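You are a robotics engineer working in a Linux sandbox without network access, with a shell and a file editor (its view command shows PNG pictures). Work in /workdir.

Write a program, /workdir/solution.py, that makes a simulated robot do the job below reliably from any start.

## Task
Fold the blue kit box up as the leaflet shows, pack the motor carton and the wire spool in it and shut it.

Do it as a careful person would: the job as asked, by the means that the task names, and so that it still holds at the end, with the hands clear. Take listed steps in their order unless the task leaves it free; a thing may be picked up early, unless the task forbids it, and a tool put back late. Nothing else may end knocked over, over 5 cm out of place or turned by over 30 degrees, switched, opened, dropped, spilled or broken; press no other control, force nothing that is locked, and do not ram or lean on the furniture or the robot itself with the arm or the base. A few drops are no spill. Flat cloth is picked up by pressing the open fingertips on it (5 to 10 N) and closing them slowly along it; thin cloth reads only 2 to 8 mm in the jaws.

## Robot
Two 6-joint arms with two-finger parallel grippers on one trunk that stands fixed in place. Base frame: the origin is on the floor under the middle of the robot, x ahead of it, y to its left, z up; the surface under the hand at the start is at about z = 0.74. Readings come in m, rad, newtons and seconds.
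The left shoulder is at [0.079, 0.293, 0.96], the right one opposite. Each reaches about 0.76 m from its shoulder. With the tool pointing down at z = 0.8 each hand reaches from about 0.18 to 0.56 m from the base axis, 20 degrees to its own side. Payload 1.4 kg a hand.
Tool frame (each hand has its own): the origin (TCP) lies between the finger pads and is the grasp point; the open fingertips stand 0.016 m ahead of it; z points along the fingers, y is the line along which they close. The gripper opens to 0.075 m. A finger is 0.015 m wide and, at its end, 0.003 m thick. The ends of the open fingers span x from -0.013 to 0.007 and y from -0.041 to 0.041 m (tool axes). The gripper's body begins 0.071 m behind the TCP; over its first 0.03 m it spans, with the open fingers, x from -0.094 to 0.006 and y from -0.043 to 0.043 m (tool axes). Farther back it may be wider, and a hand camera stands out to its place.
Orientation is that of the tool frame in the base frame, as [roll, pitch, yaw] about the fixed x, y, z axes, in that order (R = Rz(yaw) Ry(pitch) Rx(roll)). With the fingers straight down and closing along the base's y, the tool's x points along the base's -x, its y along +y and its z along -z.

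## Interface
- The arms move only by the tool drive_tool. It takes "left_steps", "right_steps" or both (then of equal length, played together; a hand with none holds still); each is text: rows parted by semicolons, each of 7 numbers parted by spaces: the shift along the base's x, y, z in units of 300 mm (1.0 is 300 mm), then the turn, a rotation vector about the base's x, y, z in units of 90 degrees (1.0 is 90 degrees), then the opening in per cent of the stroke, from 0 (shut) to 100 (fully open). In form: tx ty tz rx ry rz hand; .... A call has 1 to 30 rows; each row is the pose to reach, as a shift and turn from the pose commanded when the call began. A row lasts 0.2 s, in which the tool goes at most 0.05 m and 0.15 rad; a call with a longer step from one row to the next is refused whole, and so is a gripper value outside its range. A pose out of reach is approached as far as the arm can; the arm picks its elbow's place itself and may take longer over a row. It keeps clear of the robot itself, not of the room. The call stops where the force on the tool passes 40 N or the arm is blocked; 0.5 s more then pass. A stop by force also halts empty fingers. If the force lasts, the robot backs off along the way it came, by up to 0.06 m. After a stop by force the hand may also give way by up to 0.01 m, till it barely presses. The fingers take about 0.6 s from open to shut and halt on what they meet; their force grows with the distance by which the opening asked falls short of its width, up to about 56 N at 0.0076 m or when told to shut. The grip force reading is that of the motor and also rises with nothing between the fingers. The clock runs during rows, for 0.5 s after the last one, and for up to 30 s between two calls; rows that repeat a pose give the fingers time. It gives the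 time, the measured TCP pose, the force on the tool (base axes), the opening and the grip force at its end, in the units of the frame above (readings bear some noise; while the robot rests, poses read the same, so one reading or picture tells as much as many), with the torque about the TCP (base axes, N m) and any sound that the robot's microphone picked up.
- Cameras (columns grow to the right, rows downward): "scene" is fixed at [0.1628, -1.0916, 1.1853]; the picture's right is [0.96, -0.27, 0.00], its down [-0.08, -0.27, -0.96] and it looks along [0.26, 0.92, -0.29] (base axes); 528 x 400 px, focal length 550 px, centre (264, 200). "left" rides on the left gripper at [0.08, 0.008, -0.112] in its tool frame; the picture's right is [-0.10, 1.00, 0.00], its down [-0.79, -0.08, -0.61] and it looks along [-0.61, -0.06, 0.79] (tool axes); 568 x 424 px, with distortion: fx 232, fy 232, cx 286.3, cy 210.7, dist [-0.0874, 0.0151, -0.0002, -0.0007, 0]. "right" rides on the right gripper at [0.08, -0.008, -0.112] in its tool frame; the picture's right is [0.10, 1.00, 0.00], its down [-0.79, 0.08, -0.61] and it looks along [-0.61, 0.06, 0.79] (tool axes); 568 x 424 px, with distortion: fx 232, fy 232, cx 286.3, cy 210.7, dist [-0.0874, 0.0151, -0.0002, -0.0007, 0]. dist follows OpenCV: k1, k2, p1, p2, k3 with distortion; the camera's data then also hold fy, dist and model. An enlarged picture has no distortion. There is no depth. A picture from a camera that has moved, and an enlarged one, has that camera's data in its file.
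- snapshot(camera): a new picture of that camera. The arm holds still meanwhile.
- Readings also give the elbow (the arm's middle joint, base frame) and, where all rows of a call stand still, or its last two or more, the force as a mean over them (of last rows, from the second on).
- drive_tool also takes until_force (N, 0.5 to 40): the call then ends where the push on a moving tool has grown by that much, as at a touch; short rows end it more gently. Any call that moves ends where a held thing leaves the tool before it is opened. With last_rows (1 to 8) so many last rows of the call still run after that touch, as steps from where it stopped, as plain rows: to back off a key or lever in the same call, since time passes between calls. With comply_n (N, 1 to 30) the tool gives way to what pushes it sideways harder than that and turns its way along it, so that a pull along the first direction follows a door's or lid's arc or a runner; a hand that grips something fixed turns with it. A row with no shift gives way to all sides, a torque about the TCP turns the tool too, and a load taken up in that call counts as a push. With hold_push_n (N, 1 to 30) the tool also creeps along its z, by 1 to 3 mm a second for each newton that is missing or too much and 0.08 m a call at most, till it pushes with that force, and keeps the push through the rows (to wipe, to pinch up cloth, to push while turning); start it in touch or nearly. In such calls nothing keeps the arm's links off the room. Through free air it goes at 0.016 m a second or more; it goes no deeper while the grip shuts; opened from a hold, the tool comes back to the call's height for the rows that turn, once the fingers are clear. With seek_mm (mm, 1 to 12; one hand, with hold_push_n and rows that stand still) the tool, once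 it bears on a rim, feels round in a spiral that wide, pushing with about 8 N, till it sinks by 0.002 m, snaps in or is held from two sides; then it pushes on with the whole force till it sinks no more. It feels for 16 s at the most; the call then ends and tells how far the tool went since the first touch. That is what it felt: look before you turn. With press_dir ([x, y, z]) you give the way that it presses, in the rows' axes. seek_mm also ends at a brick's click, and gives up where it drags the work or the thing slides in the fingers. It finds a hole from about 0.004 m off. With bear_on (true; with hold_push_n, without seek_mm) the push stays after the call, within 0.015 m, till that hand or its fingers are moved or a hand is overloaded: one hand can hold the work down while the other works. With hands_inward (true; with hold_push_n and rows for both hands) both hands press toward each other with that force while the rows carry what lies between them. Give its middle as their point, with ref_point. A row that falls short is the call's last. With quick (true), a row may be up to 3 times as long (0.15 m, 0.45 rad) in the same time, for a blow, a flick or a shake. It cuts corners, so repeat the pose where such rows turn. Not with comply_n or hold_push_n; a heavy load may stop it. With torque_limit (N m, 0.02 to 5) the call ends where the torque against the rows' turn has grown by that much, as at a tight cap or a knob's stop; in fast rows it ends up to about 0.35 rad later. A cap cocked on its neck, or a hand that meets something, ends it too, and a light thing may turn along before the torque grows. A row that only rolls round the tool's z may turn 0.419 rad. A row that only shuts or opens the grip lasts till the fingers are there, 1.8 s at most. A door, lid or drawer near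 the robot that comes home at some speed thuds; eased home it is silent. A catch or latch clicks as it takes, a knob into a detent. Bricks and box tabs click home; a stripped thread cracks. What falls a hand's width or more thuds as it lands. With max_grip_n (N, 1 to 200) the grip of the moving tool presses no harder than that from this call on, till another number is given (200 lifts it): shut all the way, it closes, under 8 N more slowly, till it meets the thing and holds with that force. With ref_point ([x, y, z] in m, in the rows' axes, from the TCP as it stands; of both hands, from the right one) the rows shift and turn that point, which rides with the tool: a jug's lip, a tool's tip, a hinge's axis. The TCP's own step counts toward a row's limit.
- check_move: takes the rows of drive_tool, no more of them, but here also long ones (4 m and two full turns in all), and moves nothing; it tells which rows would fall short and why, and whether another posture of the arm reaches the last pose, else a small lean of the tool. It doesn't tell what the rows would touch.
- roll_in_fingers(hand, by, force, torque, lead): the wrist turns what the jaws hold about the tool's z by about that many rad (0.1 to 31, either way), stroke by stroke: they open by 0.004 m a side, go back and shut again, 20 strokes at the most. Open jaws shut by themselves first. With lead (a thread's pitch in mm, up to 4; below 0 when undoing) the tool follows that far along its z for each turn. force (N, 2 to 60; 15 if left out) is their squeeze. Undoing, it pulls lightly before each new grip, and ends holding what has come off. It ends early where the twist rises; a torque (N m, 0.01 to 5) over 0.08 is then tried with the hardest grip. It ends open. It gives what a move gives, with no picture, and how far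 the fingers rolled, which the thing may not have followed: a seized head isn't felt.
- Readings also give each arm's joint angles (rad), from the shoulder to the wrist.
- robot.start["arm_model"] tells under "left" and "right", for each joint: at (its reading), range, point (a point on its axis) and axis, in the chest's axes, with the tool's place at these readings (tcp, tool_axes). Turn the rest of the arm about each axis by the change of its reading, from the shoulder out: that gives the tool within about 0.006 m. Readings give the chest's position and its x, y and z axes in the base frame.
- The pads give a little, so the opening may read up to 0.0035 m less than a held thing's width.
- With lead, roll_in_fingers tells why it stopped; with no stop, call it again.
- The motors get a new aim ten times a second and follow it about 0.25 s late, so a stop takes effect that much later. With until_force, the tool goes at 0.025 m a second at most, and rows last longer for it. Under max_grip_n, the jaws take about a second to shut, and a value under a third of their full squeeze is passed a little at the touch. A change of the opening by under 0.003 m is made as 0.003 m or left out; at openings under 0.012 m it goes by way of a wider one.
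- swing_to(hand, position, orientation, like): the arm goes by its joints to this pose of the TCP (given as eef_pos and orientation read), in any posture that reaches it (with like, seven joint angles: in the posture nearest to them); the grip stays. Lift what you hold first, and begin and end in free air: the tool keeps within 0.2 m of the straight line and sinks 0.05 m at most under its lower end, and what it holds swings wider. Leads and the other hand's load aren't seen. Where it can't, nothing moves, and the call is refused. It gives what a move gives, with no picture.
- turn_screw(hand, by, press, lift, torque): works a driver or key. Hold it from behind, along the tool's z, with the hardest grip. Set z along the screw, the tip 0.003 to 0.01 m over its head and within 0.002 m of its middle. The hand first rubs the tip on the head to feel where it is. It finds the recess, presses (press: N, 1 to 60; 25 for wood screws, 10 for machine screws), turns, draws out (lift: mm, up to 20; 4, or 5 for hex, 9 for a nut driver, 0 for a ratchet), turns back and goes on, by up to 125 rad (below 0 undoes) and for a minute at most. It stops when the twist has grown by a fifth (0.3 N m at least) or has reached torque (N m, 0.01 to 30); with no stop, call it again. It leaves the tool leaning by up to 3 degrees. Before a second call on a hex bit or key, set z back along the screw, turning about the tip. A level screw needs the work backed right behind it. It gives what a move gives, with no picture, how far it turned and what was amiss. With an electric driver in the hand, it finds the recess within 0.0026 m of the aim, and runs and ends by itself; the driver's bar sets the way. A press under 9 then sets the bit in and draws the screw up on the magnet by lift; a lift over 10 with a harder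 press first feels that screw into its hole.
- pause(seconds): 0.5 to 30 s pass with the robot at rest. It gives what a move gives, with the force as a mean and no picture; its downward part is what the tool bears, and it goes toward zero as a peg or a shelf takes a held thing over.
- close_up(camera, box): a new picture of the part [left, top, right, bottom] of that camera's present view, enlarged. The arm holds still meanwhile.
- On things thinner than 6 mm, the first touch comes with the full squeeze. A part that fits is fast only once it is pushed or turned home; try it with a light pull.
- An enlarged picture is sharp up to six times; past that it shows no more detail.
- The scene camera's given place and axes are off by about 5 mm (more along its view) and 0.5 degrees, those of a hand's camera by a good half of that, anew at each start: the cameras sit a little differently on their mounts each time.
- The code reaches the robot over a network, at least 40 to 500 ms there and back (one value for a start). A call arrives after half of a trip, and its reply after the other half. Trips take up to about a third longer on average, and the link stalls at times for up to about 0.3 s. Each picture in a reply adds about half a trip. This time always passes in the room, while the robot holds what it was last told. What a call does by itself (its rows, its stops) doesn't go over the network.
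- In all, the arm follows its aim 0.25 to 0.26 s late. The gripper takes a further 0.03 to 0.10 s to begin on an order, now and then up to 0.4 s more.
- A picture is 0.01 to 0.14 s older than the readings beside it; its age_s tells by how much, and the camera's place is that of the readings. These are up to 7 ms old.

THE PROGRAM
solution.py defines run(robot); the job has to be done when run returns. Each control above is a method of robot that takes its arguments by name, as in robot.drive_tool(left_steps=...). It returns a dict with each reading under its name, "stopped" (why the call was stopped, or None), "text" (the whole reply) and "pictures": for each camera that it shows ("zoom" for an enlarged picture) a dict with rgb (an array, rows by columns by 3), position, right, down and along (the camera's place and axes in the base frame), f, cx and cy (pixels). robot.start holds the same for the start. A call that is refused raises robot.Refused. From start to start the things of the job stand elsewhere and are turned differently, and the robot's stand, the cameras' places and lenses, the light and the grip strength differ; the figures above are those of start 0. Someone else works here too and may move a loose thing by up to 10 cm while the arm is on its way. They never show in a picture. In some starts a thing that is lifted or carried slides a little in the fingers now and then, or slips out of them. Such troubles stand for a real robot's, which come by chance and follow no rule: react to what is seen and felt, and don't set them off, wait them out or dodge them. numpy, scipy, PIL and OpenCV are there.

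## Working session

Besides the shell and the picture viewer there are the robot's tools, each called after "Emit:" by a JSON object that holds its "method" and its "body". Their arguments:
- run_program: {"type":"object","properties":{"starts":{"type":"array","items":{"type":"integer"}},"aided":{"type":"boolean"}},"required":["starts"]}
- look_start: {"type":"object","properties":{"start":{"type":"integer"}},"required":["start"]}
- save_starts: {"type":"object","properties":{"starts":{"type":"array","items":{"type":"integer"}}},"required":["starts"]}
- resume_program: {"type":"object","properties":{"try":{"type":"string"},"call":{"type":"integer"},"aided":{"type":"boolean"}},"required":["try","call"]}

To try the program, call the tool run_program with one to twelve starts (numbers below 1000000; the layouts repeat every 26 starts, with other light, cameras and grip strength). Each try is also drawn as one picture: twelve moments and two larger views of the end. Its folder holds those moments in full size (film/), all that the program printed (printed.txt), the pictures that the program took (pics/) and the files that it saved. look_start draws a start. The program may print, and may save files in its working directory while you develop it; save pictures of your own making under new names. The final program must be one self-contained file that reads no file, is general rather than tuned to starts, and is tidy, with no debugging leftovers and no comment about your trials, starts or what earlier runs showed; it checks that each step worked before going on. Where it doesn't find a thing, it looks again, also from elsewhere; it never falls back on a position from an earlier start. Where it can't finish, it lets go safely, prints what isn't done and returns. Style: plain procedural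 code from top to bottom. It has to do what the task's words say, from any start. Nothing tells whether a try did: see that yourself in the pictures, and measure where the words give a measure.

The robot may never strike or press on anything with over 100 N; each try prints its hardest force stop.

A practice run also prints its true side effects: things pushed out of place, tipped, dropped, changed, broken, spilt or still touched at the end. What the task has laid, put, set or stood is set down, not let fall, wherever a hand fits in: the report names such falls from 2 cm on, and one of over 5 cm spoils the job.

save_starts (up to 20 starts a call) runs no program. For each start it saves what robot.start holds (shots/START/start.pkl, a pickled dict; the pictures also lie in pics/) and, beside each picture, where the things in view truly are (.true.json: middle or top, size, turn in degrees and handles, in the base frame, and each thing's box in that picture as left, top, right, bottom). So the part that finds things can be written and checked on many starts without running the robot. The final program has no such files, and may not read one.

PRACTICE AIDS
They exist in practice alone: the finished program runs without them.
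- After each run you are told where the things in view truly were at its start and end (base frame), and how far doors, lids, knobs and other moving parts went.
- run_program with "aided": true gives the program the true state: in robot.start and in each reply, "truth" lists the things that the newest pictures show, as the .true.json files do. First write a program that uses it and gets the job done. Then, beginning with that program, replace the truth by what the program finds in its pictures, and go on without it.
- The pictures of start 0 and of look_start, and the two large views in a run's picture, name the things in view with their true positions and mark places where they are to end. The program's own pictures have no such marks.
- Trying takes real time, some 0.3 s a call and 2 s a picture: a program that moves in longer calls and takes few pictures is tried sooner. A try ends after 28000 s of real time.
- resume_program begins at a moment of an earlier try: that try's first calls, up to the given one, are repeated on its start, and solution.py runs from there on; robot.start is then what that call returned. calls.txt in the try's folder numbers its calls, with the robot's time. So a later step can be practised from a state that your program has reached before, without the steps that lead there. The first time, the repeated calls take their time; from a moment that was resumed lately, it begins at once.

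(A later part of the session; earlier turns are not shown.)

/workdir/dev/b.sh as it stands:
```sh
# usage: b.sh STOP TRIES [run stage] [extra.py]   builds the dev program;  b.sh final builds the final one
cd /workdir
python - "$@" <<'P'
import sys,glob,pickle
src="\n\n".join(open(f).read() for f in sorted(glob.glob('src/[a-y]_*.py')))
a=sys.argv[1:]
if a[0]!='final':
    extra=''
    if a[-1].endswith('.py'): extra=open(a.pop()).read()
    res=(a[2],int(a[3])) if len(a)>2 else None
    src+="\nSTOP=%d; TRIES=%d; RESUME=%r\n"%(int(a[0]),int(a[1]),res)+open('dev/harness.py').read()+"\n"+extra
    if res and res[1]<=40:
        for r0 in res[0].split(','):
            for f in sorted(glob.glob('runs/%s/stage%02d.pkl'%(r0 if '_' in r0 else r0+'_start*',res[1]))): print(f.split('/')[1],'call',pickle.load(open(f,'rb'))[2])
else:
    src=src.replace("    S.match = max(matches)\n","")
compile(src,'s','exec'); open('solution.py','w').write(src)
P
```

Emit:
{"method": "run_program", "body": {"starts": [1999,2000,2001,2002,2005,2008,2010,2012,2015,2017,2019,2022]}}

```text
start 1999: the program ran to its end; ended at 1086 s after 583 calls; force stops 0; side effects: none; picture: runs/101_start1999/film.png
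truly, at the start (base frame, m): blue kit box middle [0.447, -0.076, 0.741], turned -97.0 degrees; motor carton middle [0.525, 0.154, 0.754], turned 14.0 degrees; blue kit box inside top [0.448, -0.076, 0.743], turned -97.0 degrees; wire spool middle [0.522, -0.316, 0.753], turned -96.0 degrees; blue kit box right front ear middle [0.334, -0.171, 0.741], turned to -0.0 degrees (shut 90.0, open 0.0)
truly, at the end (base frame, m): blue kit box middle [0.433, -0.06, 0.741], turned 13.0 degrees; motor carton middle [0.397, -0.057, 0.757], turned 14.0 degrees; blue kit box inside top [0.433, -0.058, 0.743], turned 13.0 degrees; wire spool middle [0.471, -0.059, 0.756], turned -63.0 degrees; blue kit box wall top middle [0.45, -0.131, 0.785], turned to 86.4 degrees (shut 90.0, open 0.0); blue kit box front wall middle [0.451, -0.135, 0.763], turned to 89.3 degrees (shut 90.0, open 0.0); blue kit box inner wall middle [0.449, -0.128, 0.764], turned to 92.6 degrees (shut 90.0, open 0.0); blue kit box lid flap middle [0.448, -0.123, 0.761], turned to 84.2 degrees (shut 90.0, open 0.0); blue kit box left side middle [0.349, -0.079, 0.763], turned to 90.9 degrees (shut 90.0, open 0.0); blue kit box left lid wing middle [0.352, -0.074, 0.765], turned to 88.4 degrees (shut 90.0, open 0.0); blue kit box lid middle [0.431, -0.053, 0.781], turned to 95.3 degrees (shut 90.0, open 0.0); blue kit box left back ear middle [0.356, -0.002, 0.763], turned to 89.4 degrees (shut 90.0, open 0.0); blue kit box back wall middle [0.415, 0.016, 0.763], turned to 87.2 degrees (shut 90.0, open 0.0); blue kit box right back ear middle [0.477, 0.026, 0.763], turned to 89.3 degrees (shut 90.0, open 0.0); blue kit box right lid wing middle [0.512, -0.036, 0.765], turned to 88.0 degrees (shut 90.0,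 open 0.0); blue kit box right side middle [0.517, -0.04, 0.763], turned to 89.6 degrees (shut 90.0, open 0.0)
truly, parts that move: blue kit box right front ear turns from 90 (shut) to 0 (open) degrees: -0 at the start, -21 to 156.5 on the way, 89.5 at the end; blue kit box left front ear turns from 90 (shut) to 0 (open) degrees: -0 at the start, -21 to 157.7 on the way, 89.6 at the end; blue kit box left side turns from 90 (shut) to 0 (open) degrees: 0 at the start, -0.1 to 143.7 on the way, 90.9 at the end; blue kit box inner wall turns from 90 (shut) to 0 (open) degrees: -0 at the start, -0 to 127 on the way, 92.6 at the end; blue kit box left back ear turns from 90 (shut) to 0 (open) degrees: 0 at the start, -21 to 164.4 on the way, 89.4 at the end; blue kit box wall top turns from 90 (shut) to 0 (open) degrees: -0 at the start, -0 to 94.8 on the way, 86.4 at the end; blue kit box front wall turns from 90 (shut) to 0 (open) degrees: -0 at the start, -0 to 91.3 on the way, 89.3 at the end; blue kit box right side turns from 90 (shut) to 0 (open) degrees: 0 at the start, -0.1 to 143.7 on the way, 89.6 at the end
The box is folded, packed and shut.

start 2000: the program ran to its end; ended at 958 s after 573 calls; force stops 0; side effects: none; picture: runs/101_start2000/film.png
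truly, at the start (base frame, m): blue kit box middle [0.453, -0.102, 0.741], turned -104.0 degrees; motor carton middle [0.441, 0.188, 0.754], turned 138.0 degrees; blue kit box inside top [0.455, -0.103, 0.743], turned -104.0 degrees; wire spool middle [0.442, -0.314, 0.753], turned -79.0 degrees; blue kit box right front ear middle [0.329, -0.182, 0.741], turned to -0.0 degrees (shut 90.0, open 0.0); blue kit box right side middle [0.426, -0.207, 0.741], turned to 0.0 degrees (shut 90.0, open 0.0); blue kit box left front ear middle [0.383, 0.027, 0.741], turned to -0.0 degrees (shut 90.0, open 0.0); blue kit box inner wall middle [0.31, -0.065, 0.741], turned to 0.0 degrees (shut 90.0, open 0.0); blue kit box front wall middle [0.358, -0.078, 0.741], turned to -0.0 degrees (shut 90.0, open 0.0); blue kit box wall top middle [0.334, -0.072, 0.741], turned to -0.0 degrees (shut 90.0, open 0.0); blue kit box right back ear middle [0.521, -0.231, 0.741], turned to 0.0 degrees (shut 90.0, open 0.0); blue kit box back wall middle [0.548, -0.126, 0.741], turned to -0.0 degrees (shut 90.0, open 0.0); blue kit box left side middle [0.48, 0.003, 0.741], turned to 0.0 degrees (shut 90.0, open 0.0); blue kit box right lid wing middle [0.617, -0.245, 0.741], turned to 0.0 degrees (shut 90.0, open 0.0); blue kit box lid middle [0.638, -0.149, 0.741], turned to 0.0 degrees (shut 90.0, open 0.0); blue kit box left back ear middle [0.574, -0.022, 0.741], turned to 0.0 degrees (shut 90.0, open 0.0)
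truly, at the end (base frame, m): blue kit box middle [0.426, -0.069, 0.741], turned 13.0 degrees; motor carton middle [0.395, -0.066, 0.757], turned -166.0 degrees; blue kit box inside top [0.425, -0.067, 0.743], turned 13.0 degrees; wire spool middle [0.461, -0.062, 0.756], turned -63.0 degrees; blue kit box wall top middle [0.443, -0.141, 0.785], turned to 86.8 degrees (shut 90.0, open 0.0); blue kit box front wall middle [0.443, -0.144, 0.763], turned to 89.3 degrees (shut 90.0, open 0.0); blue kit box inner wall middle [0.442, -0.137, 0.764], turned to 92.2 degrees (shut 90.0, open 0.0); blue kit box lid flap middle [0.441, -0.132, 0.761], turned to 84.1 degrees (shut 90.0, open 0.0); blue kit box left side middle [0.342, -0.089, 0.763], turned to 90.3 degrees (shut 90.0, open 0.0); blue kit box left lid wing middle [0.344, -0.083, 0.765], turned to 87.8 degrees (shut 90.0, open 0.0); blue kit box lid middle [0.424, -0.062, 0.781], turned to 95.4 degrees (shut 90.0, open 0.0); blue kit box left back ear middle [0.348, -0.012, 0.763], turned to 89.4 degrees (shut 90.0, open 0.0); blue kit box back wall middle [0.408, 0.007, 0.763], turned to 87.2 degrees (shut 90.0, open 0.0); blue kit box right lid wing middle [0.505, -0.045, 0.765], turned to 88.3 degrees (shut 90.0, open 0.0); blue kit box right side middle [0.51, -0.049, 0.763], turned to 89.6 degrees (shut 90.0, open 0.0); blue kit box right back ear middle [0.469, 0.017, 0.763], turned to 89.3 degrees (shut 90.0, open 0.0)
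truly, parts that move: blue kit box right front ear turns from 90 (shut) to 0 (open) degrees: -0 at the start, -23.1 to 156.8 on the way, 89.5 at the end; blue kit box right side turns from 90 (shut) to 0 (open) degrees: 0 at the start, -0.1 to 144.5 on the way, 89.6 at the end; blue kit box left front ear turns from 90 (shut) to 0 (open) degrees: -0 at the start, -18 to 156.8 on the way, 89.6 at the end; blue kit box inner wall turns from 90 (shut) to 0 (open) degrees: 0 at the start, 0 to 124 on the way, 92.2 at the end; blue kit box front wall turns from 90 (shut) to 0 (open) degrees: -0 at the start, -0 to 91.5 on the way, 89.3 at the end; blue kit box wall top turns from 90 (shut) to 0 (open) degrees: -0 at the start, -0 to 94.7 on the way, 86.8 at the end; blue kit box right back ear turns from 90 (shut) to 0 (open) degrees: 0 at the start, -23.1 to 146 on the way, 89.3 at the end; blue kit box back wall turns from 90 (shut) to 0 (open) degrees: -0 at the start, -1.4 to 90.7 on the way, 87.2 at the end
The box is folded, packed and shut.

start 2001: the program ran to its end; ended at 984 s after 605 calls; force stops 0; side effects: none; picture: runs/101_start2001/film.png
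truly, at the start (base frame, m): blue kit box middle [0.363, -0.137, 0.741], turned -73.0 degrees; motor carton middle [0.423, 0.173, 0.754], turned 97.0 degrees; blue kit box inside top [0.365, -0.137, 0.743], turned -73.0 degrees; wire spool middle [0.405, -0.373, 0.753], turned -98.0 degrees; blue kit box right front ear middle [0.298, -0.269, 0.741], turned to -0.0 degrees (shut 90.0, open 0.0); blue kit box left side middle [0.332, -0.034, 0.741], turned to 0.0 degrees (shut 90.0, open 0.0); blue kit box right side middle [0.394, -0.241, 0.741], turned to 0.0 degrees (shut 90.0, open 0.0); blue kit box front wall middle [0.269, -0.165, 0.741], turned to -0.0 degrees (shut 90.0, open 0.0); blue kit box left front ear middle [0.236, -0.063, 0.741], turned to -0.0 degrees (shut 90.0, open 0.0); blue kit box wall top middle [0.245, -0.173, 0.741], turned to -0.0 degrees (shut 90.0, open 0.0); blue kit box inner wall middle [0.222, -0.18, 0.741], turned to -0.0 degrees (shut 90.0, open 0.0); blue kit box left back ear middle [0.426, -0.006, 0.741], turned to 0.0 degrees (shut 90.0, open 0.0); blue kit box right back ear middle [0.488, -0.212, 0.741], turned to 0.0 degrees (shut 90.0, open 0.0); blue kit box back wall middle [0.457, -0.109, 0.741], turned to -0.0 degrees (shut 90.0, open 0.0); blue kit box left lid wing middle [0.521, 0.013, 0.741], turned to 0.0 degrees (shut 90.0, open 0.0); blue kit box right lid wing middle [0.577, -0.175, 0.741], turned to 0.0 degrees (shut 90.0, open 0.0)
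truly, at the end (base frame, m): blue kit box middle [0.438, -0.062, 0.741], turned 12.0 degrees; motor carton middle [0.403, -0.061, 0.757], turned -167.0 degrees; blue kit box inside top [0.438, -0.06, 0.743], turned 12.0 degrees; wire spool middle [0.472, -0.058, 0.756], turned -72.0 degrees; blue kit box wall top middle [0.454, -0.134, 0.785], turned to 86.5 degrees (shut 90.0, open 0.0); blue kit box front wall middle [0.455, -0.137, 0.763], turned to 89.3 degrees (shut 90.0, open 0.0); blue kit box inner wall middle [0.453, -0.13, 0.764], turned to 92.6 degrees (shut 90.0, open 0.0); blue kit box lid flap middle [0.452, -0.125, 0.762], turned to 84.5 degrees (shut 90.0, open 0.0); blue kit box left side middle [0.354, -0.08, 0.763], turned to 90.5 degrees (shut 90.0, open 0.0); blue kit box left lid wing middle [0.357, -0.075, 0.765], turned to 88.0 degrees (shut 90.0, open 0.0); blue kit box lid middle [0.437, -0.055, 0.782], turned to 95.1 degrees (shut 90.0, open 0.0); blue kit box left back ear middle [0.362, -0.003, 0.763], turned to 89.4 degrees (shut 90.0, open 0.0); blue kit box back wall middle [0.422, 0.014, 0.763], turned to 87.2 degrees (shut 90.0, open 0.0); blue kit box right lid wing middle [0.518, -0.039, 0.765], turned to 87.5 degrees (shut 90.0, open 0.0); blue kit box right side middle [0.523, -0.043, 0.763], turned to 89.6 degrees (shut 90.0, open 0.0); blue kit box right back ear middle [0.484, 0.023, 0.763], turned to 89.3 degrees (shut 90.0, open 0.0)
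truly, parts that move: blue kit box right front ear turns from 90 (shut) to 0 (open) degrees: -0 at the start, -19.1 to 156.7 on the way, 89.5 at the end; blue kit box left side turns from 90 (shut) to 0 (open) degrees: 0 at the start, -0.1 to 144 on the way, 90.5 at the end; blue kit box right side turns from 90 (shut) to 0 (open) degrees: 0 at the start, -0.1 to 143 on the way, 89.6 at the end; blue kit box front wall turns from 90 (shut) to 0 (open) degrees: -0 at the start, -0 to 91.7 on the way, 89.3 at the end; blue kit box left front ear turns from 90 (shut) to 0 (open) degrees: -0 at the start, -21.7 to 157.5 on the way, 89.6 at the end; blue kit box wall top turns from 90 (shut) to 0 (open) degrees: -0 at the start, -0 to 94 on the way, 86.5 at the end; blue kit box inner wall turns from 90 (shut) to 0 (open) degrees: -0 at the start, -0 to 126 on the way, 92.6 at the end; blue kit box left back ear turns from 90 (shut) to 0 (open) degrees: 0 at the start, -21.7 to 163.6 on the way, 89.4 at the end
The box is folded, packed and shut.

start 2002: the program ran to its end; ended at 1015 s after 597 calls; force stops 0; side effects: none; picture: runs/101_start2002/film.png
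truly, at the start (base frame, m): blue kit box middle [0.377, 0.044, 0.741], turned -71.0 degrees; motor carton middle [0.4, 0.309, 0.754], turned -112.0 degrees; blue kit box inside top [0.379, 0.044, 0.743], turned -71.0 degrees; wire spool middle [0.428, -0.218, 0.753], turned -105.0 degrees; blue kit box left back ear middle [0.433, 0.178, 0.741], turned to 0.0 degrees (shut 90.0, open 0.0); blue kit box left side middle [0.341, 0.146, 0.741], turned to 0.0 degrees (shut 90.0, open 0.0); blue kit box left lid wing middle [0.528, 0.201, 0.741], turned to 0.0 degrees (shut 90.0, open 0.0); blue kit box back wall middle [0.47, 0.076, 0.741], turned to -0.0 degrees (shut 90.0, open 0.0); blue kit box left front ear middle [0.247, 0.112, 0.741], turned to -0.0 degrees (shut 90.0, open 0.0); blue kit box lid middle [0.558, 0.107, 0.741], turned to 0.0 degrees (shut 90.0, open 0.0); blue kit box front wall middle [0.285, 0.011, 0.741], turned to -0.0 degrees (shut 90.0, open 0.0); blue kit box wall top middle [0.261, 0.003, 0.741], turned to -0.0 degrees (shut 90.0, open 0.0); blue kit box inner wall middle [0.238, -0.005, 0.741], turned to 0.0 degrees (shut 90.0, open 0.0); blue kit box right back ear middle [0.505, -0.026, 0.741], turned to 0.0 degrees (shut 90.0, open 0.0); blue kit box right side middle [0.413, -0.058, 0.741], turned to 0.0 degrees (shut 90.0, open 0.0); blue kit box lid flap middle [0.641, 0.137, 0.741], turned to 0.0 degrees (shut 90.0, open 0.0)
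truly, at the end (base frame, m): blue kit box middle [0.437, -0.063, 0.741], turned 12.0 degrees; motor carton middle [0.402, -0.061, 0.757], turned -166.0 degrees; blue kit box inside top [0.436, -0.062, 0.743], turned 12.0 degrees; wire spool middle [0.474, -0.062, 0.756], turned -92.0 degrees; blue kit box wall top middle [0.452, -0.135, 0.785], turned to 87.2 degrees (shut 90.0, open 0.0); blue kit box front wall middle [0.453, -0.138, 0.763], turned to 89.3 degrees (shut 90.0, open 0.0); blue kit box inner wall middle [0.451, -0.131, 0.764], turned to 91.8 degrees (shut 90.0, open 0.0); blue kit box lid flap middle [0.45, -0.127, 0.762], turned to 84.4 degrees (shut 90.0, open 0.0); blue kit box left side middle [0.352, -0.082, 0.763], turned to 90.5 degrees (shut 90.0, open 0.0); blue kit box left lid wing middle [0.355, -0.076, 0.765], turned to 87.6 degrees (shut 90.0, open 0.0); blue kit box lid middle [0.435, -0.056, 0.782], turned to 95.1 degrees (shut 90.0, open 0.0); blue kit box left back ear middle [0.361, -0.005, 0.763], turned to 89.4 degrees (shut 90.0, open 0.0); blue kit box back wall middle [0.42, 0.013, 0.763], turned to 87.2 degrees (shut 90.0, open 0.0); blue kit box right lid wing middle [0.516, -0.041, 0.765], turned to 87.6 degrees (shut 90.0, open 0.0); blue kit box right side middle [0.521, -0.045, 0.763], turned to 89.6 degrees (shut 90.0, open 0.0); blue kit box right back ear middle [0.482, 0.022, 0.763], turned to 89.3 degrees (shut 90.0, open 0.0)
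truly, parts that move: blue kit box left back ear turns from 90 (shut) to 0 (open) degrees: 0 at the start, -19.4 to 163.8 on the way, 89.4 at the end; blue kit box left side turns from 90 (shut) to 0 (open) degrees: 0 at the start, -0.1 to 143.1 on the way, 90.5 at the end; blue kit box left lid wing turns from 90 (shut) to 0 (open) degrees: 0 at the start, 0 to 150.4 on the way, 87.6 at the end; blue kit box back wall turns from 90 (shut) to 0 (open) degrees: -0 at the start, -1.2 to 90.7 on the way, 87.2 at the end; blue kit box left front ear turns from 90 (shut) to 0 (open) degrees: -0 at the start, -19.5 to 157.2 on the way, 89.6 at the end; blue kit box lid turns from 90 (shut) to 0 (open) degrees: 0 at the start, -2.1 to 95.1 on the way, 95.1 at the end; blue kit box front wall turns from 90 (shut) to 0 (open) degrees: -0 at the start, -0 to 91.4 on the way, 89.3 at the end; blue kit box wall top turns from 90 (shut) to 0 (open) degrees: -0 at the start, -0 to 95 on the way, 87.2 at the end
The box is folded, packed and shut.

start 2005: the program ran to its end; ended at 451 s after 307 calls; force stops 0; side effects: none; picture: runs/101_start2005/film.png
truly, at the start (base frame, m): blue kit box middle [0.382, -0.135, 0.741], turned -82.0 degrees; motor carton middle [0.416, 0.169, 0.754], turned -121.0 degrees; blue kit box inside top [0.384, -0.135, 0.743], turned -82.0 degrees; wire spool middle [0.396, -0.321, 0.753], turned -82.0 degrees; blue kit box right side middle [0.398, -0.242, 0.741], turned to 0.0 degrees (shut 90.0, open 0.0); blue kit box right front ear middle [0.299, -0.257, 0.741], turned to -0.0 degrees (shut 90.0, open 0.0); blue kit box left front ear middle [0.267, -0.043, 0.741], turned to -0.0 degrees (shut 90.0, open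 0.0); blue kit box left side middle [0.367, -0.028, 0.741], turned to 0.0 degrees (shut 90.0, open 0.0); blue kit box right back ear middle [0.495, -0.228, 0.741], turned to 0.0 degrees (shut 90.0, open 0.0); blue kit box front wall middle [0.285, -0.149, 0.741], turned to -0.0 degrees (shut 90.0, open 0.0); blue kit box wall top middle [0.26, -0.153, 0.741], turned to -0.0 degrees (shut 90.0, open 0.0); blue kit box inner wall middle [0.236, -0.157, 0.741], turned to 0.0 degrees (shut 90.0, open 0.0); blue kit box back wall middle [0.48, -0.121, 0.741], turned to -0.0 degrees (shut 90.0, open 0.0); blue kit box left back ear middle [0.463, -0.014, 0.741], turned to 0.0 degrees (shut 90.0, open 0.0); blue kit box right lid wing middle [0.589, -0.204, 0.741], turned to 0.0 degrees (shut 90.0, open 0.0); blue kit box lid middle [0.572, -0.108, 0.741], turned to 0.0 degrees (shut 90.0, open 0.0)
truly, at the end (base frame, m): blue kit box middle [0.401, 0.0, 0.741], turned -91.0 degrees; motor carton middle [0.457, 0.399, 0.754], turned -164.0 degrees; blue kit box inside top [0.403, 0.0, 0.743], turned -91.0 degrees; wire spool middle [0.452, -0.375, 0.753], turned -87.0 degrees; blue kit box left front ear middle [0.303, 0.11, 0.745], turned to 1.1 degrees (shut 90.0, open 0.0); blue kit box left side middle [0.403, 0.108, 0.744], turned to 7.3 degrees (shut 90.0, open 0.0); blue kit box right front ear middle [0.299, -0.095, 0.76], turned to 0.4 degrees (shut 90.0, open 0.0); blue kit box right side middle [0.4, -0.097, 0.76], turned to 61.1 degrees (shut 90.0, open 0.0); blue kit box left back ear middle [0.501, 0.106, 0.745], turned to 1.2 degrees (shut 90.0, open 0.0); blue kit box right back ear middle [0.497, -0.098, 0.76], turned to 0.3 degrees (shut 90.0, open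 0.0); blue kit box front wall middle [0.303, 0.002, 0.742], turned to 0.6 degrees (shut 90.0, open 0.0); blue kit box wall top middle [0.278, 0.003, 0.742], turned to -0.0 degrees (shut 90.0, open 0.0); blue kit box inner wall middle [0.254, 0.003, 0.742], turned to -0.0 degrees (shut 90.0, open 0.0); blue kit box right lid wing middle [0.594, -0.101, 0.742], turned to 0.1 degrees (shut 90.0, open 0.0); blue kit box back wall middle [0.5, -0.001, 0.742], turned to 0.0 degrees (shut 90.0, open 0.0); blue kit box left lid wing middle [0.597, 0.095, 0.742], turned to 1.3 degrees (shut 90.0, open 0.0)
truly, parts that move: blue kit box right side turns from 90 (shut) to 0 (open) degrees: 0 at the start, -0.1 to 108.8 on the way, 61.1 at the end; blue kit box right front ear turns from 90 (shut) to 0 (open) degrees: -0 at the start, -0 to 0.9 on the way, 0.4 at the end; blue kit box left front ear turns from 90 (shut) to 0 (open) degrees: -0 at the start, -0 to 1.4 on the way, 1.1 at the end; blue kit box left side turns from 90 (shut) to 0 (open) degrees: 0 at the start, -0.1 to 40.7 on the way, 7.3 at the end; blue kit box right back ear turns from 90 (shut) to 0 (open) degrees: 0 at the start, 0 to 0.6 on the way, 0.3 at the end; blue kit box front wall turns from 90 (shut) to 0 (open) degrees: -0 at the start, -0 to 1.3 on the way, 0.6 at the end; blue kit box wall top turns from 90 (shut) to 0 (open) degrees: -0 at the start, -0 to -0 on the way, -0 at the end; blue kit box inner wall turns from 90 (shut) to 0 (open) degrees: 0 at the start, 0 to 0 on the way, -0 at the end
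Not done: fold the left side up; square the right side; square the left side; fold the left front ear in; fold the right front ear in; turn the box; fold the front wall up; roll the front wall over and lock it; fold the left back ear in; fold the right back ear in; fold the back wall up; fold the left wing; fold the right wing; fold the lid's flap; turn the box for packing; pack the carton; pack the spool; shut the lid

start 2008: the program ran to its end; ended at 1031 s after 606 calls; force stops 0; side effects: none; picture: runs/101_start2008/film.png
truly, at the start (base frame, m): blue kit box middle [0.428, 0.018, 0.741], turned -131.0 degrees; motor carton middle [0.409, 0.288, 0.754], turned -87.0 degrees; blue kit box inside top [0.43, 0.017, 0.743], turned -131.0 degrees; wire spool middle [0.449, -0.225, 0.753], turned -73.0 degrees; blue kit box right lid wing middle [0.511, -0.183, 0.741], turned to 0.0 degrees (shut 90.0, open 0.0); blue kit box right back ear middle [0.432, -0.128, 0.741], turned to 0.0 degrees (shut 90.0, open 0.0); blue kit box left front ear middle [0.423, 0.165, 0.741], turned to -0.0 degrees (shut 90.0, open 0.0)
truly, at the end (base frame, m): blue kit box middle [0.414, -0.072, 0.741], turned 14.0 degrees; motor carton middle [0.381, -0.072, 0.757], turned 13.0 degrees; blue kit box inside top [0.414, -0.07, 0.743], turned 14.0 degrees; wire spool middle [0.448, -0.066, 0.756], turned -68.0 degrees; blue kit box wall top middle [0.432, -0.143, 0.785], turned to 85.6 degrees (shut 90.0, open 0.0); blue kit box front wall middle [0.433, -0.146, 0.763], turned to 89.3 degrees (shut 90.0, open 0.0); blue kit box inner wall middle [0.431, -0.139, 0.764], turned to 93.5 degrees (shut 90.0, open 0.0); blue kit box lid flap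 middle [0.43, -0.135, 0.762], turned to 84.5 degrees (shut 90.0, open 0.0); blue kit box left side middle [0.331, -0.093, 0.763], turned to 90.4 degrees (shut 90.0, open 0.0); blue kit box left lid wing middle [0.333, -0.087, 0.765], turned to 87.7 degrees (shut 90.0, open 0.0); blue kit box lid middle [0.413, -0.065, 0.782], turned to 95.0 degrees (shut 90.0, open 0.0); blue kit box left back ear middle [0.336, -0.015, 0.763], turned to 89.4 degrees (shut 90.0, open 0.0); blue kit box back wall middle [0.395, 0.004, 0.763], turned to 87.2 degrees (shut 90.0, open 0.0); blue kit box right lid wing middle [0.493, -0.047, 0.765], turned to 87.5 degrees (shut 90.0, open 0.0); blue kit box right side middle [0.498, -0.05, 0.763], turned to 89.5 degrees (shut 90.0, open 0.0); blue kit box right back ear middle [0.457, 0.015, 0.763], turned to 89.3 degrees (shut 90.0, open 0.0)
truly, parts that move: blue kit box right lid wing turns from 90 (shut) to 0 (open) degrees: 0 at the start, 0 to 151.5 on the way, 87.5 at the end; blue kit box right back ear turns from 90 (shut) to 0 (open) degrees: 0 at the start, -19.8 to 153.2 on the way, 89.3 at the end; blue kit box left front ear turns from 90 (shut) to 0 (open) degrees: -0 at the start, -21.5 to 157.3 on the way, 89.6 at the end; blue kit box inner wall turns from 90 (shut) to 0 (open) degrees: 0 at the start, 0 to 126.4 on the way, 93.5 at the end; blue kit box wall top turns from 90 (shut) to 0 (open) degrees: -0 at the start, -0 to 94.4 on the way, 85.6 at the end; blue kit box front wall turns from 90 (shut) to 0 (open) degrees: -0 at the start, -0 to 91.6 on the way, 89.3 at the end; blue kit box left side turns from 90 (shut) to 0 (open) degrees: 0 at the start, -0.1 to 143.9 on the way, 90.4 at the end; blue kit box right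 front ear turns from 90 (shut) to 0 (open) degrees: -0 at the start, -19.9 to 158.2 on the way, 89.5 at the end
The box is folded, packed and shut.

start 2010: the program ran to its end; ended at 972 s after 594 calls; force stops 0; side effects: none; picture: runs/101_start2010/film.png
truly, at the start (base frame, m): blue kit box middle [0.482, -0.099, 0.741], turned -141.0 degrees; motor carton middle [0.49, 0.163, 0.754], turned 26.0 degrees; blue kit box inside top [0.483, -0.101, 0.743], turned -141.0 degrees; wire spool middle [0.468, -0.373, 0.753], turned -86.0 degrees; blue kit box inner wall middle [0.389, 0.016, 0.741], turned to 0.0 degrees (shut 90.0, open 0.0); blue kit box wall top middle [0.405, -0.003, 0.741], turned to -0.0 degrees (shut 90.0, open 0.0); blue kit box right front ear middle [0.335, -0.089, 0.741], turned to -0.0 degrees (shut 90.0, open 0.0); blue kit box front wall middle [0.42, -0.023, 0.741], turned to -0.0 degrees (shut 90.0, open 0.0); blue kit box left front ear middle [0.503, 0.047, 0.741], turned to -0.0 degrees (shut 90.0, open 0.0); blue kit box right side middle [0.398, -0.167, 0.741], turned to 0.0 degrees (shut 90.0, open 0.0); blue kit box left side middle [0.566, -0.031, 0.741], turned to 0.0 degrees (shut 90.0, open 0.0); blue kit box right back ear middle [0.46, -0.243, 0.741], turned to 0.0 degrees (shut 90.0, open 0.0); blue kit box back wall middle [0.544, -0.176, 0.741], turned to -0.0 degrees (shut 90.0, open 0.0); blue kit box left back ear middle [0.627, -0.107, 0.741], turned to 0.0 degrees (shut 90.0, open 0.0); blue kit box right lid wing middle [0.528, -0.312, 0.741], turned to 0.0 degrees (shut 90.0, open 0.0)
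truly, at the end (base frame, m): blue kit box middle [0.426, -0.069, 0.741], turned 12.0 degrees; motor carton middle [0.395, -0.066, 0.757], turned 12.0 degrees; blue kit box inside top [0.425, -0.067, 0.743], turned 12.0 degrees; blue kit box wall top middle [0.441, -0.141, 0.785], turned to 87.0 degrees (shut 90.0, open 0.0); blue kit box front wall middle [0.442, -0.144, 0.763], turned to 89.3 degrees (shut 90.0, open 0.0); blue kit box inner wall middle [0.44, -0.137, 0.764], turned to 92.0 degrees (shut 90.0, open 0.0); blue kit box lid flap middle [0.439, -0.133, 0.762], turned to 84.4 degrees (shut 90.0, open 0.0); blue kit box left side middle [0.341, -0.087, 0.763], turned to 90.2 degrees (shut 90.0, open 0.0); blue kit box left lid wing middle [0.344, -0.081, 0.765], turned to 87.6 degrees (shut 90.0, open 0.0); blue kit box lid middle [0.424, -0.062, 0.782], turned to 95.1 degrees (shut 90.0, open 0.0); blue kit box left back ear middle [0.35, -0.01, 0.763], turned to 89.4 degrees (shut 90.0, open 0.0); blue kit box back wall middle [0.409, 0.007, 0.763], turned to 87.2 degrees (shut 90.0, open 0.0); blue kit box right lid wing middle [0.505, -0.047, 0.765], turned to 87.9 degrees (shut 90.0, open 0.0); blue kit box right back ear middle [0.471, 0.016, 0.763], turned to 89.3 degrees (shut 90.0, open 0.0); blue kit box right side middle [0.51, -0.051, 0.763], turned to 89.6 degrees (shut 90.0, open 0.0); duster middle [0.692, 0.35, 0.76], its own corners [[0.741, 0.378, 0.746], [0.785, 0.305, 0.741], [0.693, 0.376, 0.78], [0.64, 0.427, 0.741]], 20% lying open
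truly, parts that move: blue kit box inner wall turns from 90 (shut) to 0 (open) degrees: 0 at the start, 0 to 125.7 on the way, 92 at the end; blue kit box wall top turns from 90 (shut) to 0 (open) degrees: -0 at the start, -0 to 94.1 on the way, 87 at the end; blue kit box right front ear turns from 90 (shut) to 0 (open) degrees: -0 at the start, -28 to 157.4 on the way, 89.5 at the end; blue kit box front wall turns from 90 (shut) to 0 (open) degrees: -0 at the start, -0 to 91.2 on the way, 89.3 at the end; blue kit box left front ear turns from 90 (shut) to 0 (open) degrees: -0 at the start, -15.3 to 152.6 on the way, 89.5 at the end; blue kit box right side turns from 90 (shut) to 0 (open) degrees: 0 at the start, -0.2 to 146.8 on the way, 89.6 at the end; blue kit box left side turns from 90 (shut) to 0 (open) degrees: 0 at the start, -0.1 to 141.7 on the way, 90.2 at the end; blue kit box right back ear turns from 90 (shut) to 0 (open) degrees: 0 at the start, -28 to 147.3 on the way, 89.3 at the end
The box is folded, packed and shut.

start 2012: the program ran to its end; ended at 1061 s after 572 calls; force stops 0; side effects: none; picture: runs/101_start2012/film.png
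truly, at the start (base frame, m): blue kit box middle [0.42, -0.142, 0.741], turned -94.0 degrees; motor carton middle [0.47, 0.102, 0.754], turned -177.0 degrees; blue kit box inside top [0.422, -0.142, 0.743], turned -94.0 degrees; wire spool middle [0.467, -0.365, 0.753], turned -71.0 degrees; blue kit box right front ear middle [0.313, -0.243, 0.741], turned to -0.0 degrees (shut 90.0, open 0.0); blue kit box right side middle [0.413, -0.25, 0.741], turned to 0.0 degrees (shut 90.0, open 0.0); blue kit box front wall middle [0.322, -0.136, 0.741], turned to -0.0 degrees (shut 90.0, open 0.0); blue kit box right back ear middle [0.51, -0.257, 0.741], turned to 0.0 degrees (shut 90.0, open 0.0); blue kit box wall top middle [0.297, -0.134, 0.741], turned to -0.0 degrees (shut 90.0, open 0.0); blue kit box inner wall middle [0.273, -0.132, 0.741], turned to 0.0 degrees (shut 90.0, open 0.0); blue kit box back wall middle [0.518, -0.149, 0.741], turned to -0.0 degrees (shut 90.0, open 0.0); blue kit box right lid wing middle [0.607, -0.254, 0.741], turned to 0.0 degrees (shut 90.0, open 0.0); blue kit box left front ear middle [0.328, -0.028, 0.741], turned to -0.0 degrees (shut 90.0, open 0.0); blue kit box left side middle [0.428, -0.034, 0.741], turned to 0.0 degrees (shut 90.0, open 0.0); blue kit box lid middle [0.611, -0.155, 0.741], turned to 0.0 degrees (shut 90.0, open 0.0); blue kit box left back ear middle [0.525, -0.041, 0.741], turned to 0.0 degrees (shut 90.0, open 0.0)
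truly, at the end (base frame, m): blue kit box middle [0.426, -0.06, 0.741], turned 13.0 degrees; motor carton middle [0.395, -0.057, 0.757], turned -166.0 degrees; blue kit box inside top [0.426, -0.058, 0.743], turned 13.0 degrees; blue kit box wall top middle [0.443, -0.131, 0.785], turned to 86.3 degrees (shut 90.0, open 0.0); blue kit box front wall middle [0.444, -0.134, 0.763], turned to 89.3 degrees (shut 90.0, open 0.0); blue kit box inner wall middle [0.442, -0.127, 0.764], turned to 92.7 degrees (shut 90.0, open 0.0); blue kit box lid flap middle [0.441, -0.123, 0.761], turned to 84.1 degrees (shut 90.0, open 0.0); blue kit box left side middle [0.342, -0.079, 0.763], turned to 90.9 degrees (shut 90.0, open 0.0); blue kit box left lid wing middle [0.345, -0.074, 0.765], turned to 88.4 degrees (shut 90.0, open 0.0); blue kit box lid middle [0.425, -0.053, 0.781], turned to 95.4 degrees (shut 90.0, open 0.0); blue kit box left back ear middle [0.349, -0.002, 0.763], turned to 89.4 degrees (shut 90.0, open 0.0); blue kit box back wall middle [0.408, 0.016, 0.763], turned to 87.2 degrees (shut 90.0, open 0.0); blue kit box right lid wing middle [0.506, -0.036, 0.765], turned to 87.9 degrees (shut 90.0, open 0.0); blue kit box right side middle [0.511, -0.039, 0.763], turned to 89.7 degrees (shut 90.0, open 0.0); blue kit box right back ear middle [0.47, 0.026, 0.763], turned to 89.3 degrees (shut 90.0, open 0.0); duster middle [0.692, 0.35, 0.76], its own corners [[0.741, 0.378, 0.746], [0.785, 0.305, 0.741], [0.693, 0.376, 0.78], [0.64, 0.427, 0.741]], 20% lying open
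truly, parts that move: blue kit box right front ear turns from 90 (shut) to 0 (open) degrees: -0 at the start, -19 to 157.6 on the way, 89.5 at the end; blue kit box right side turns from 90 (shut) to 0 (open) degrees: 0 at the start, -0.1 to 143 on the way, 89.7 at the end; blue kit box front wall turns from 90 (shut) to 0 (open) degrees: -0 at the start, -0 to 92.2 on the way, 89.3 at the end; blue kit box right back ear turns from 90 (shut) to 0 (open) degrees: 0 at the start, -19 to 153.9 on the way, 89.3 at the end; blue kit box wall top turns from 90 (shut) to 0 (open) degrees: -0 at the start, -0 to 94 on the way, 86.3 at the end; blue kit box inner wall turns from 90 (shut) to 0 (open) degrees: 0 at the start, 0 to 126.6 on the way, 92.7 at the end; blue kit box back wall turns from 90 (shut) to 0 (open) degrees: -0 at the start, -1.4 to 90.8 on the way, 87.2 at the end; blue kit box right lid wing turns from 90 (shut) to 0 (open) degrees: 0 at the start, 0 to 151.3 on the way, 87.9 at the end
The box is folded, packed and shut.

start 2015: the program ran to its end; ended at 1005 s after 591 calls; force stops 0; side effects: none; picture: runs/101_start2015/film.png
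truly, at the start (base frame, m): blue kit box middle [0.426, -0.116, 0.741], turned -117.0 degrees; motor carton middle [0.396, 0.232, 0.754], turned -7.0 degrees; blue kit box inside top [0.428, -0.117, 0.743], turned -117.0 degrees; wire spool middle [0.369, -0.322, 0.753], turned -99.0 degrees; blue kit box inner wall middle [0.294, -0.05, 0.741], turned to 0.0 degrees (shut 90.0, open 0.0); blue kit box wall top middle [0.316, -0.061, 0.741], turned to -0.0 degrees (shut 90.0, open 0.0); blue kit box left front ear middle [0.385, 0.026, 0.741], turned to -0.0 degrees (shut 90.0, open 0.0); blue kit box front wall middle [0.338, -0.072, 0.741], turned to -0.0 degrees (shut 90.0, open 0.0); blue kit box right side middle [0.378, -0.213, 0.741], turned to 0.0 degrees (shut 90.0, open 0.0); blue kit box right front ear middle [0.288, -0.167, 0.741], turned to -0.0 degrees (shut 90.0, open 0.0); blue kit box right back ear middle [0.465, -0.256, 0.741], turned to 0.0 degrees (shut 90.0, open 0.0); blue kit box left side middle [0.475, -0.019, 0.741], turned to 0.0 degrees (shut 90.0, open 0.0); blue kit box back wall middle [0.514, -0.16, 0.741], turned to -0.0 degrees (shut 90.0, open 0.0); blue kit box right lid wing middle [0.555, -0.291, 0.741], turned to 0.0 degrees (shut 90.0, open 0.0); blue kit box lid middle [0.597, -0.202, 0.741], turned to 0.0 degrees (shut 90.0, open 0.0); blue kit box left back ear middle [0.562, -0.063, 0.741], turned to 0.0 degrees (shut 90.0, open 0.0)
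truly, at the end (base frame, m): blue kit box middle [0.428, -0.062, 0.741], turned 12.0 degrees; motor carton middle [0.397, -0.06, 0.757], turned 12.0 degrees; blue kit box inside top [0.427, -0.061, 0.743], turned 12.0 degrees; wire spool middle [0.458, -0.058, 0.756], turned -82.0 degrees; blue kit box wall top middle [0.443, -0.134, 0.785], turned to 85.4 degrees (shut 90.0, open 0.0); blue kit box front wall middle [0.444, -0.138, 0.763], turned to 89.3 degrees (shut 90.0, open 0.0); blue kit box inner wall middle [0.443, -0.131, 0.764], turned to 93.6 degrees (shut 90.0, open 0.0); blue kit box lid flap middle [0.442, -0.126, 0.761], turned to 84.2 degrees (shut 90.0, open 0.0); blue kit box left side middle [0.343, -0.081, 0.763], turned to 90.7 degrees (shut 90.0, open 0.0); blue kit box left lid wing middle [0.346, -0.075, 0.765], turned to 88.4 degrees (shut 90.0, open 0.0); blue kit box lid middle [0.426, -0.056, 0.781], turned to 95.4 degrees (shut 90.0, open 0.0); blue kit box left back ear middle [0.352, -0.004, 0.763], turned to 89.4 degrees (shut 90.0, open 0.0); blue kit box back wall middle [0.411, 0.013, 0.763], turned to 87.2 degrees (shut 90.0, open 0.0); blue kit box right lid wing middle [0.507, -0.04, 0.765], turned to 87.5 degrees (shut 90.0, open 0.0); blue kit box right side middle [0.512, -0.044, 0.763], turned to 89.6 degrees (shut 90.0, open 0.0); blue kit box right back ear middle [0.473, 0.023, 0.763], turned to 89.3 degrees (shut 90.0, open 0.0)
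truly, parts that move: blue kit box inner wall turns from 90 (shut) to 0 (open) degrees: 0 at the start, 0 to 125.5 on the way, 93.6 at the end; blue kit box wall top turns from 90 (shut) to 0 (open) degrees: -0 at the start, -0 to 94.1 on the way, 85.4 at the end; blue kit box left front ear turns from 90 (shut) to 0 (open) degrees: -0 at the start, -25.1 to 157.9 on the way, 89.6 at the end; blue kit box front wall turns from 90 (shut) to 0 (open) degrees: -0 at the start, -0 to 91.6 on the way, 89.3 at the end; blue kit box right side turns from 90 (shut) to 0 (open) degrees: 0 at the start, -0.1 to 143.2 on the way, 89.6 at the end; blue kit box right front ear turns from 90 (shut) to 0 (open) degrees: -0 at the start, -19.6 to 157.3 on the way, 89.5 at the end; blue kit box right back ear turns from 90 (shut) to 0 (open) degrees: 0 at the start, -19.6 to 152.3 on the way, 89.3 at the end; blue kit box left side turns from 90 (shut) to 0 (open) degrees: 0 at the start, -0.1 to 145.2 on the way, 90.7 at the end
The box is folded, packed and shut.

start 2017: the program ran to its end; ended at 1021 s after 619 calls; force stops 0; side effects: none; picture: runs/101_start2017/film.png
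truly, at the start (base frame, m): blue kit box middle [0.453, 0.04, 0.741], turned -35.0 degrees; motor carton middle [0.408, 0.286, 0.754], turned 135.0 degrees; blue kit box inside top [0.454, 0.042, 0.743], turned -35.0 degrees; wire spool middle [0.408, -0.208, 0.753], turned -125.0 degrees; blue kit box left lid wing middle [0.485, 0.256, 0.741], turned to 0.0 degrees (shut 90.0, open 0.0); blue kit box left back ear middle [0.421, 0.183, 0.741], turned to 0.0 degrees (shut 90.0, open 0.0)
truly, at the end (base frame, m): blue kit box middle [0.442, -0.065, 0.741], turned 14.0 degrees; motor carton middle [0.41, -0.067, 0.757], turned -166.0 degrees; blue kit box inside top [0.441, -0.064, 0.743], turned 14.0 degrees; wire spool middle [0.479, -0.058, 0.756], turned -125.0 degrees; blue kit box wall top middle [0.459, -0.137, 0.785], turned to 85.3 degrees (shut 90.0, open 0.0); blue kit box front wall middle [0.46, -0.14, 0.763], turned to 89.3 degrees (shut 90.0, open 0.0); blue kit box inner wall middle [0.458, -0.133, 0.764], turned to 93.7 degrees (shut 90.0, open 0.0); blue kit box lid flap middle [0.457, -0.129, 0.761], turned to 84.1 degrees (shut 90.0, open 0.0); blue kit box left side middle [0.358, -0.086, 0.763], turned to 90.1 degrees (shut 90.0, open 0.0); blue kit box left lid wing middle [0.361, -0.08, 0.765], turned to 88.7 degrees (shut 90.0, open 0.0); blue kit box lid middle [0.44, -0.059, 0.781], turned to 95.4 degrees (shut 90.0, open 0.0); blue kit box left back ear middle [0.364, -0.009, 0.763], turned to 89.4 degrees (shut 90.0, open 0.0); blue kit box back wall middle [0.423, 0.01, 0.763], turned to 87.2 degrees (shut 90.0, open 0.0); blue kit box right lid wing middle [0.521, -0.041, 0.765], turned to 88.0 degrees (shut 90.0, open 0.0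); blue kit box right side middle [0.526, -0.045, 0.763], turned to 89.7 degrees (shut 90.0, open 0.0); blue kit box right back ear middle [0.485, 0.021, 0.763], turned to 89.4 degrees (shut 90.0, open 0.0)
truly, parts that move: blue kit box left lid wing turns from 90 (shut) to 0 (open) degrees: 0 at the start, 0 to 153.5 on the way, 88.7 at the end; blue kit box left back ear turns from 90 (shut) to 0 (open) degrees: 0 at the start, -16.4 to 163.9 on the way, 89.4 at the end; blue kit box left side turns from 90 (shut) to 0 (open) degrees: 0 at the start, -0.2 to 142 on the way, 90.1 at the end; blue kit box back wall turns from 90 (shut) to 0 (open) degrees: -0 at the start, -1.9 to 90.7 on the way, 87.2 at the end; blue kit box lid turns from 90 (shut) to 0 (open) degrees: 0 at the start, -2.8 to 95.4 on the way, 95.4 at the end; blue kit box left front ear turns from 90 (shut) to 0 (open) degrees: -0 at the start, -16.5 to 156.6 on the way, 89.5 at the end; blue kit box lid flap turns from 90 (shut) to 0 (open) degrees: 0 at the start, -19.8 to 121.8 on the way, 84.1 at the end; blue kit box front wall turns from 90 (shut) to 0 (open) degrees: -0 at the start, -0.1 to 92.3 on the way, 89.3 at the end
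The box is folded, packed and shut.

start 2019: the program ran to its end; ended at 1162 s after 663 calls; force stops 2, the hardest at 40 N; side effects: none; picture: runs/101_start2019/film.png
truly, at the start (base frame, m): blue kit box middle [0.487, 0.084, 0.741], turned -56.0 degrees; motor carton middle [0.502, 0.322, 0.754], turned 161.0 degrees; blue kit box inside top [0.489, 0.085, 0.743], turned -56.0 degrees; wire spool middle [0.477, -0.213, 0.753], turned -116.0 degrees; blue kit box left side middle [0.427, 0.174, 0.741], turned to 0.0 degrees (shut 90.0, open 0.0); blue kit box left back ear middle [0.508, 0.228, 0.741], turned to 0.0 degrees (shut 90.0, open 0.0); blue kit box left front ear middle [0.344, 0.118, 0.741], turned to -0.0 degrees (shut 90.0, open 0.0)
truly, at the end (base frame, m): blue kit box middle [0.431, -0.057, 0.741], turned 14.0 degrees; motor carton middle [0.395, -0.059, 0.757], turned -166.0 degrees; blue kit box inside top [0.43, -0.056, 0.743], turned 14.0 degrees; wire spool middle [0.465, -0.054, 0.756], turned -109.0 degrees; blue kit box wall top middle [0.448, -0.129, 0.785], turned to 85.7 degrees (shut 90.0, open 0.0); blue kit box front wall middle [0.449, -0.132, 0.763], turned to 89.3 degrees (shut 90.0, open 0.0); blue kit box inner wall middle [0.447, -0.125, 0.764], turned to 93.3 degrees (shut 90.0, open 0.0); blue kit box lid flap middle [0.446, -0.121, 0.761], turned to 84.1 degrees (shut 90.0, open 0.0); blue kit box left side middle [0.347, -0.078, 0.763], turned to 90.2 degrees (shut 90.0, open 0.0); blue kit box left lid wing middle [0.349, -0.072, 0.765], turned to 88.5 degrees (shut 90.0, open 0.0); blue kit box lid middle [0.429, -0.05, 0.781], turned to 95.4 degrees (shut 90.0, open 0.0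); blue kit box left back ear middle [0.353, -0.001, 0.763], turned to 89.4 degrees (shut 90.0, open 0.0); blue kit box back wall middle [0.412, 0.018, 0.763], turned to 87.2 degrees (shut 90.0, open 0.0); blue kit box right lid wing middle [0.51, -0.033, 0.765], turned to 88.2 degrees (shut 90.0, open 0.0); blue kit box right side middle [0.515, -0.037, 0.763], turned to 89.6 degrees (shut 90.0, open 0.0); blue kit box right back ear middle [0.474, 0.029, 0.763], turned to 89.3 degrees (shut 90.0, open 0.0)
truly, parts that move: blue kit box left side turns from 90 (shut) to 0 (open) degrees: 0 at the start, -0.1 to 144.6 on the way, 90.2 at the end; blue kit box left back ear turns from 90 (shut) to 0 (open) degrees: 0 at the start, -23.5 to 163.1 on the way, 89.4 at the end; blue kit box left front ear turns from 90 (shut) to 0 (open) degrees: -0 at the start, -23.6 to 158.1 on the way, 89.5 at the end; blue kit box left lid wing turns from 90 (shut) to 0 (open) degrees: 0 at the start, 0 to 153.1 on the way, 88.5 at the end; blue kit box front wall turns from 90 (shut) to 0 (open) degrees: -0 at the start, -0 to 92.1 on the way, 89.3 at the end; blue kit box back wall turns from 90 (shut) to 0 (open) degrees: -0 at the start, -2 to 90.7 on the way, 87.2 at the end; blue kit box wall top turns from 90 (shut) to 0 (open) degrees: -0 at the start, -0 to 93.9 on the way, 85.7 at the end; blue kit box inner wall turns from 90 (shut) to 0 (open) degrees: 0 at the start, 0 to 124.6 on the way, 93.3 at the end
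The box is folded, packed and shut.

start 2022: the program ran to its end; ended at 960 s after 576 calls; force stops 0; side effects: none; picture: runs/101_start2022/film.png
truly, at the start (base frame, m): blue kit box middle [0.454, -0.061, 0.741], turned -107.0 degrees; motor carton middle [0.532, 0.224, 0.754], turned 119.0 degrees; blue kit box inside top [0.456, -0.061, 0.743], turned -107.0 degrees; wire spool middle [0.53, -0.323, 0.753], turned -78.0 degrees; blue kit box right front ear middle [0.327, -0.135, 0.741], turned to -0.0 degrees (shut 90.0, open 0.0); blue kit box left front ear middle [0.389, 0.071, 0.741], turned to -0.0 degrees (shut 90.0, open 0.0); blue kit box right side middle [0.423, -0.164, 0.741], turned to 0.0 degrees (shut 90.0, open 0.0)
truly, at the end (base frame, m): blue kit box middle [0.426, -0.066, 0.741], turned 13.0 degrees; motor carton middle [0.394, -0.067, 0.757], turned -166.0 degrees; blue kit box inside top [0.426, -0.065, 0.743], turned 13.0 degrees; wire spool middle [0.463, -0.065, 0.756], turned -62.0 degrees; blue kit box wall top middle [0.443, -0.138, 0.785], turned to 85.3 degrees (shut 90.0, open 0.0); blue kit box front wall middle [0.444, -0.141, 0.763], turned to 89.3 degrees (shut 90.0, open 0.0); blue kit box inner wall middle [0.443, -0.134, 0.764], turned to 93.7 degrees (shut 90.0, open 0.0); blue kit box lid flap middle [0.441, -0.13, 0.761], turned to 84.1 degrees (shut 90.0, open 0.0); blue kit box left side middle [0.342, -0.086, 0.763], turned to 90.5 degrees (shut 90.0, open 0.0); blue kit box left lid wing middle [0.345, -0.081, 0.765], turned to 87.8 degrees (shut 90.0, open 0.0); blue kit box lid middle [0.425, -0.059, 0.781], turned to 95.4 degrees (shut 90.0, open 0.0); blue kit box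 left back ear middle [0.349, -0.009, 0.763], turned to 89.4 degrees (shut 90.0, open 0.0); blue kit box back wall middle [0.408, 0.009, 0.763], turned to 87.2 degrees (shut 90.0, open 0.0); blue kit box right lid wing middle [0.505, -0.042, 0.765], turned to 88.3 degrees (shut 90.0, open 0.0); blue kit box right side middle [0.51, -0.046, 0.763], turned to 89.6 degrees (shut 90.0, open 0.0); blue kit box right back ear middle [0.47, 0.02, 0.763], turned to 89.3 degrees (shut 90.0, open 0.0)
truly, parts that move: blue kit box right front ear turns from 90 (shut) to 0 (open) degrees: -0 at the start, -19.9 to 157.8 on the way, 89.5 at the end; blue kit box left front ear turns from 90 (shut) to 0 (open) degrees: -0 at the start, -22.6 to 157.7 on the way, 89.6 at the end; blue kit box right side turns from 90 (shut) to 0 (open) degrees: 0 at the start, -0.1 to 143.3 on the way, 89.6 at the end; blue kit box left side turns from 90 (shut) to 0 (open) degrees: 0 at the start, -0.1 to 144.3 on the way, 90.5 at the end; blue kit box inner wall turns from 90 (shut) to 0 (open) degrees: -0 at the start, -0 to 126.5 on the way, 93.7 at the end; blue kit box wall top turns from 90 (shut) to 0 (open) degrees: -0 at the start, -0 to 94.3 on the way, 85.3 at the end; blue kit box front wall turns from 90 (shut) to 0 (open) degrees: -0 at the start, -0 to 91.5 on the way, 89.3 at the end; blue kit box left back ear turns from 90 (shut) to 0 (open) degrees: 0 at the start, -22.5 to 162.8 on the way, 89.4 at the end
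The box is folded, packed and shut.
```

```bash
cd /workdir; ls runs/101_start2005 runs/101_start2005/film; sed -n '160,200p' runs/101_start2005/calls.txt | cut -c1-200; sh dev/b.sh 7 3
```

```text
runs/101_start2005:
calls.txt
film
film.png
pics
printed.txt
solution.py

runs/101_start2005/film:
00_0s.png
01_24s.png
02_46s.png
03_69s.png
04_92s.png
05_115s.png
06_150s.png
07_187s.png
08_235s.png
09_297s.png
10_368s.png
11_451s.png
160 220.1 s snapshot
161 222.7 s drive_tool
162 222.7 s snapshot
163 225.4 s drive_tool
164 225.4 s snapshot
165 228.5 s drive_tool
166 228.5 s snapshot
167 232.6 s drive_tool
168 232.7 s snapshot
169 235.1 s drive_tool
170 235.3 s snapshot
171 238.2 s drive_tool
172 238.2 s snapshot
173 241.5 s drive_tool
174 241.6 s snapshot
175 245.0 s drive_tool
176 247.1 s drive_tool
177 247.1 s snapshot
178 250.8 s drive_tool
179 252.6 s drive_tool
180 253.8 s drive_tool
181 254.6 s drive_tool
182 255.4 s drive_tool
183 256.1 s drive_tool
184 257.3 s drive_tool
185 259.1 s drive_tool
186 260.3 s drive_tool
187 261.0 s drive_tool
188 262.0 s drive_tool
189 264.0 s drive_tool
190 266.8 s drive_tool
191 268.0 s drive_tool
192 268.8 s drive_tool
193 270.4 s drive_tool
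194 272.1 s drive_tool
195 274.1 s drive_tool
196 274.2 s snapshot
197 276.9 s drive_tool
198 278.1 s drive_tool
199 278.9 s drive_tool
200 279.7 s drive_tool
```

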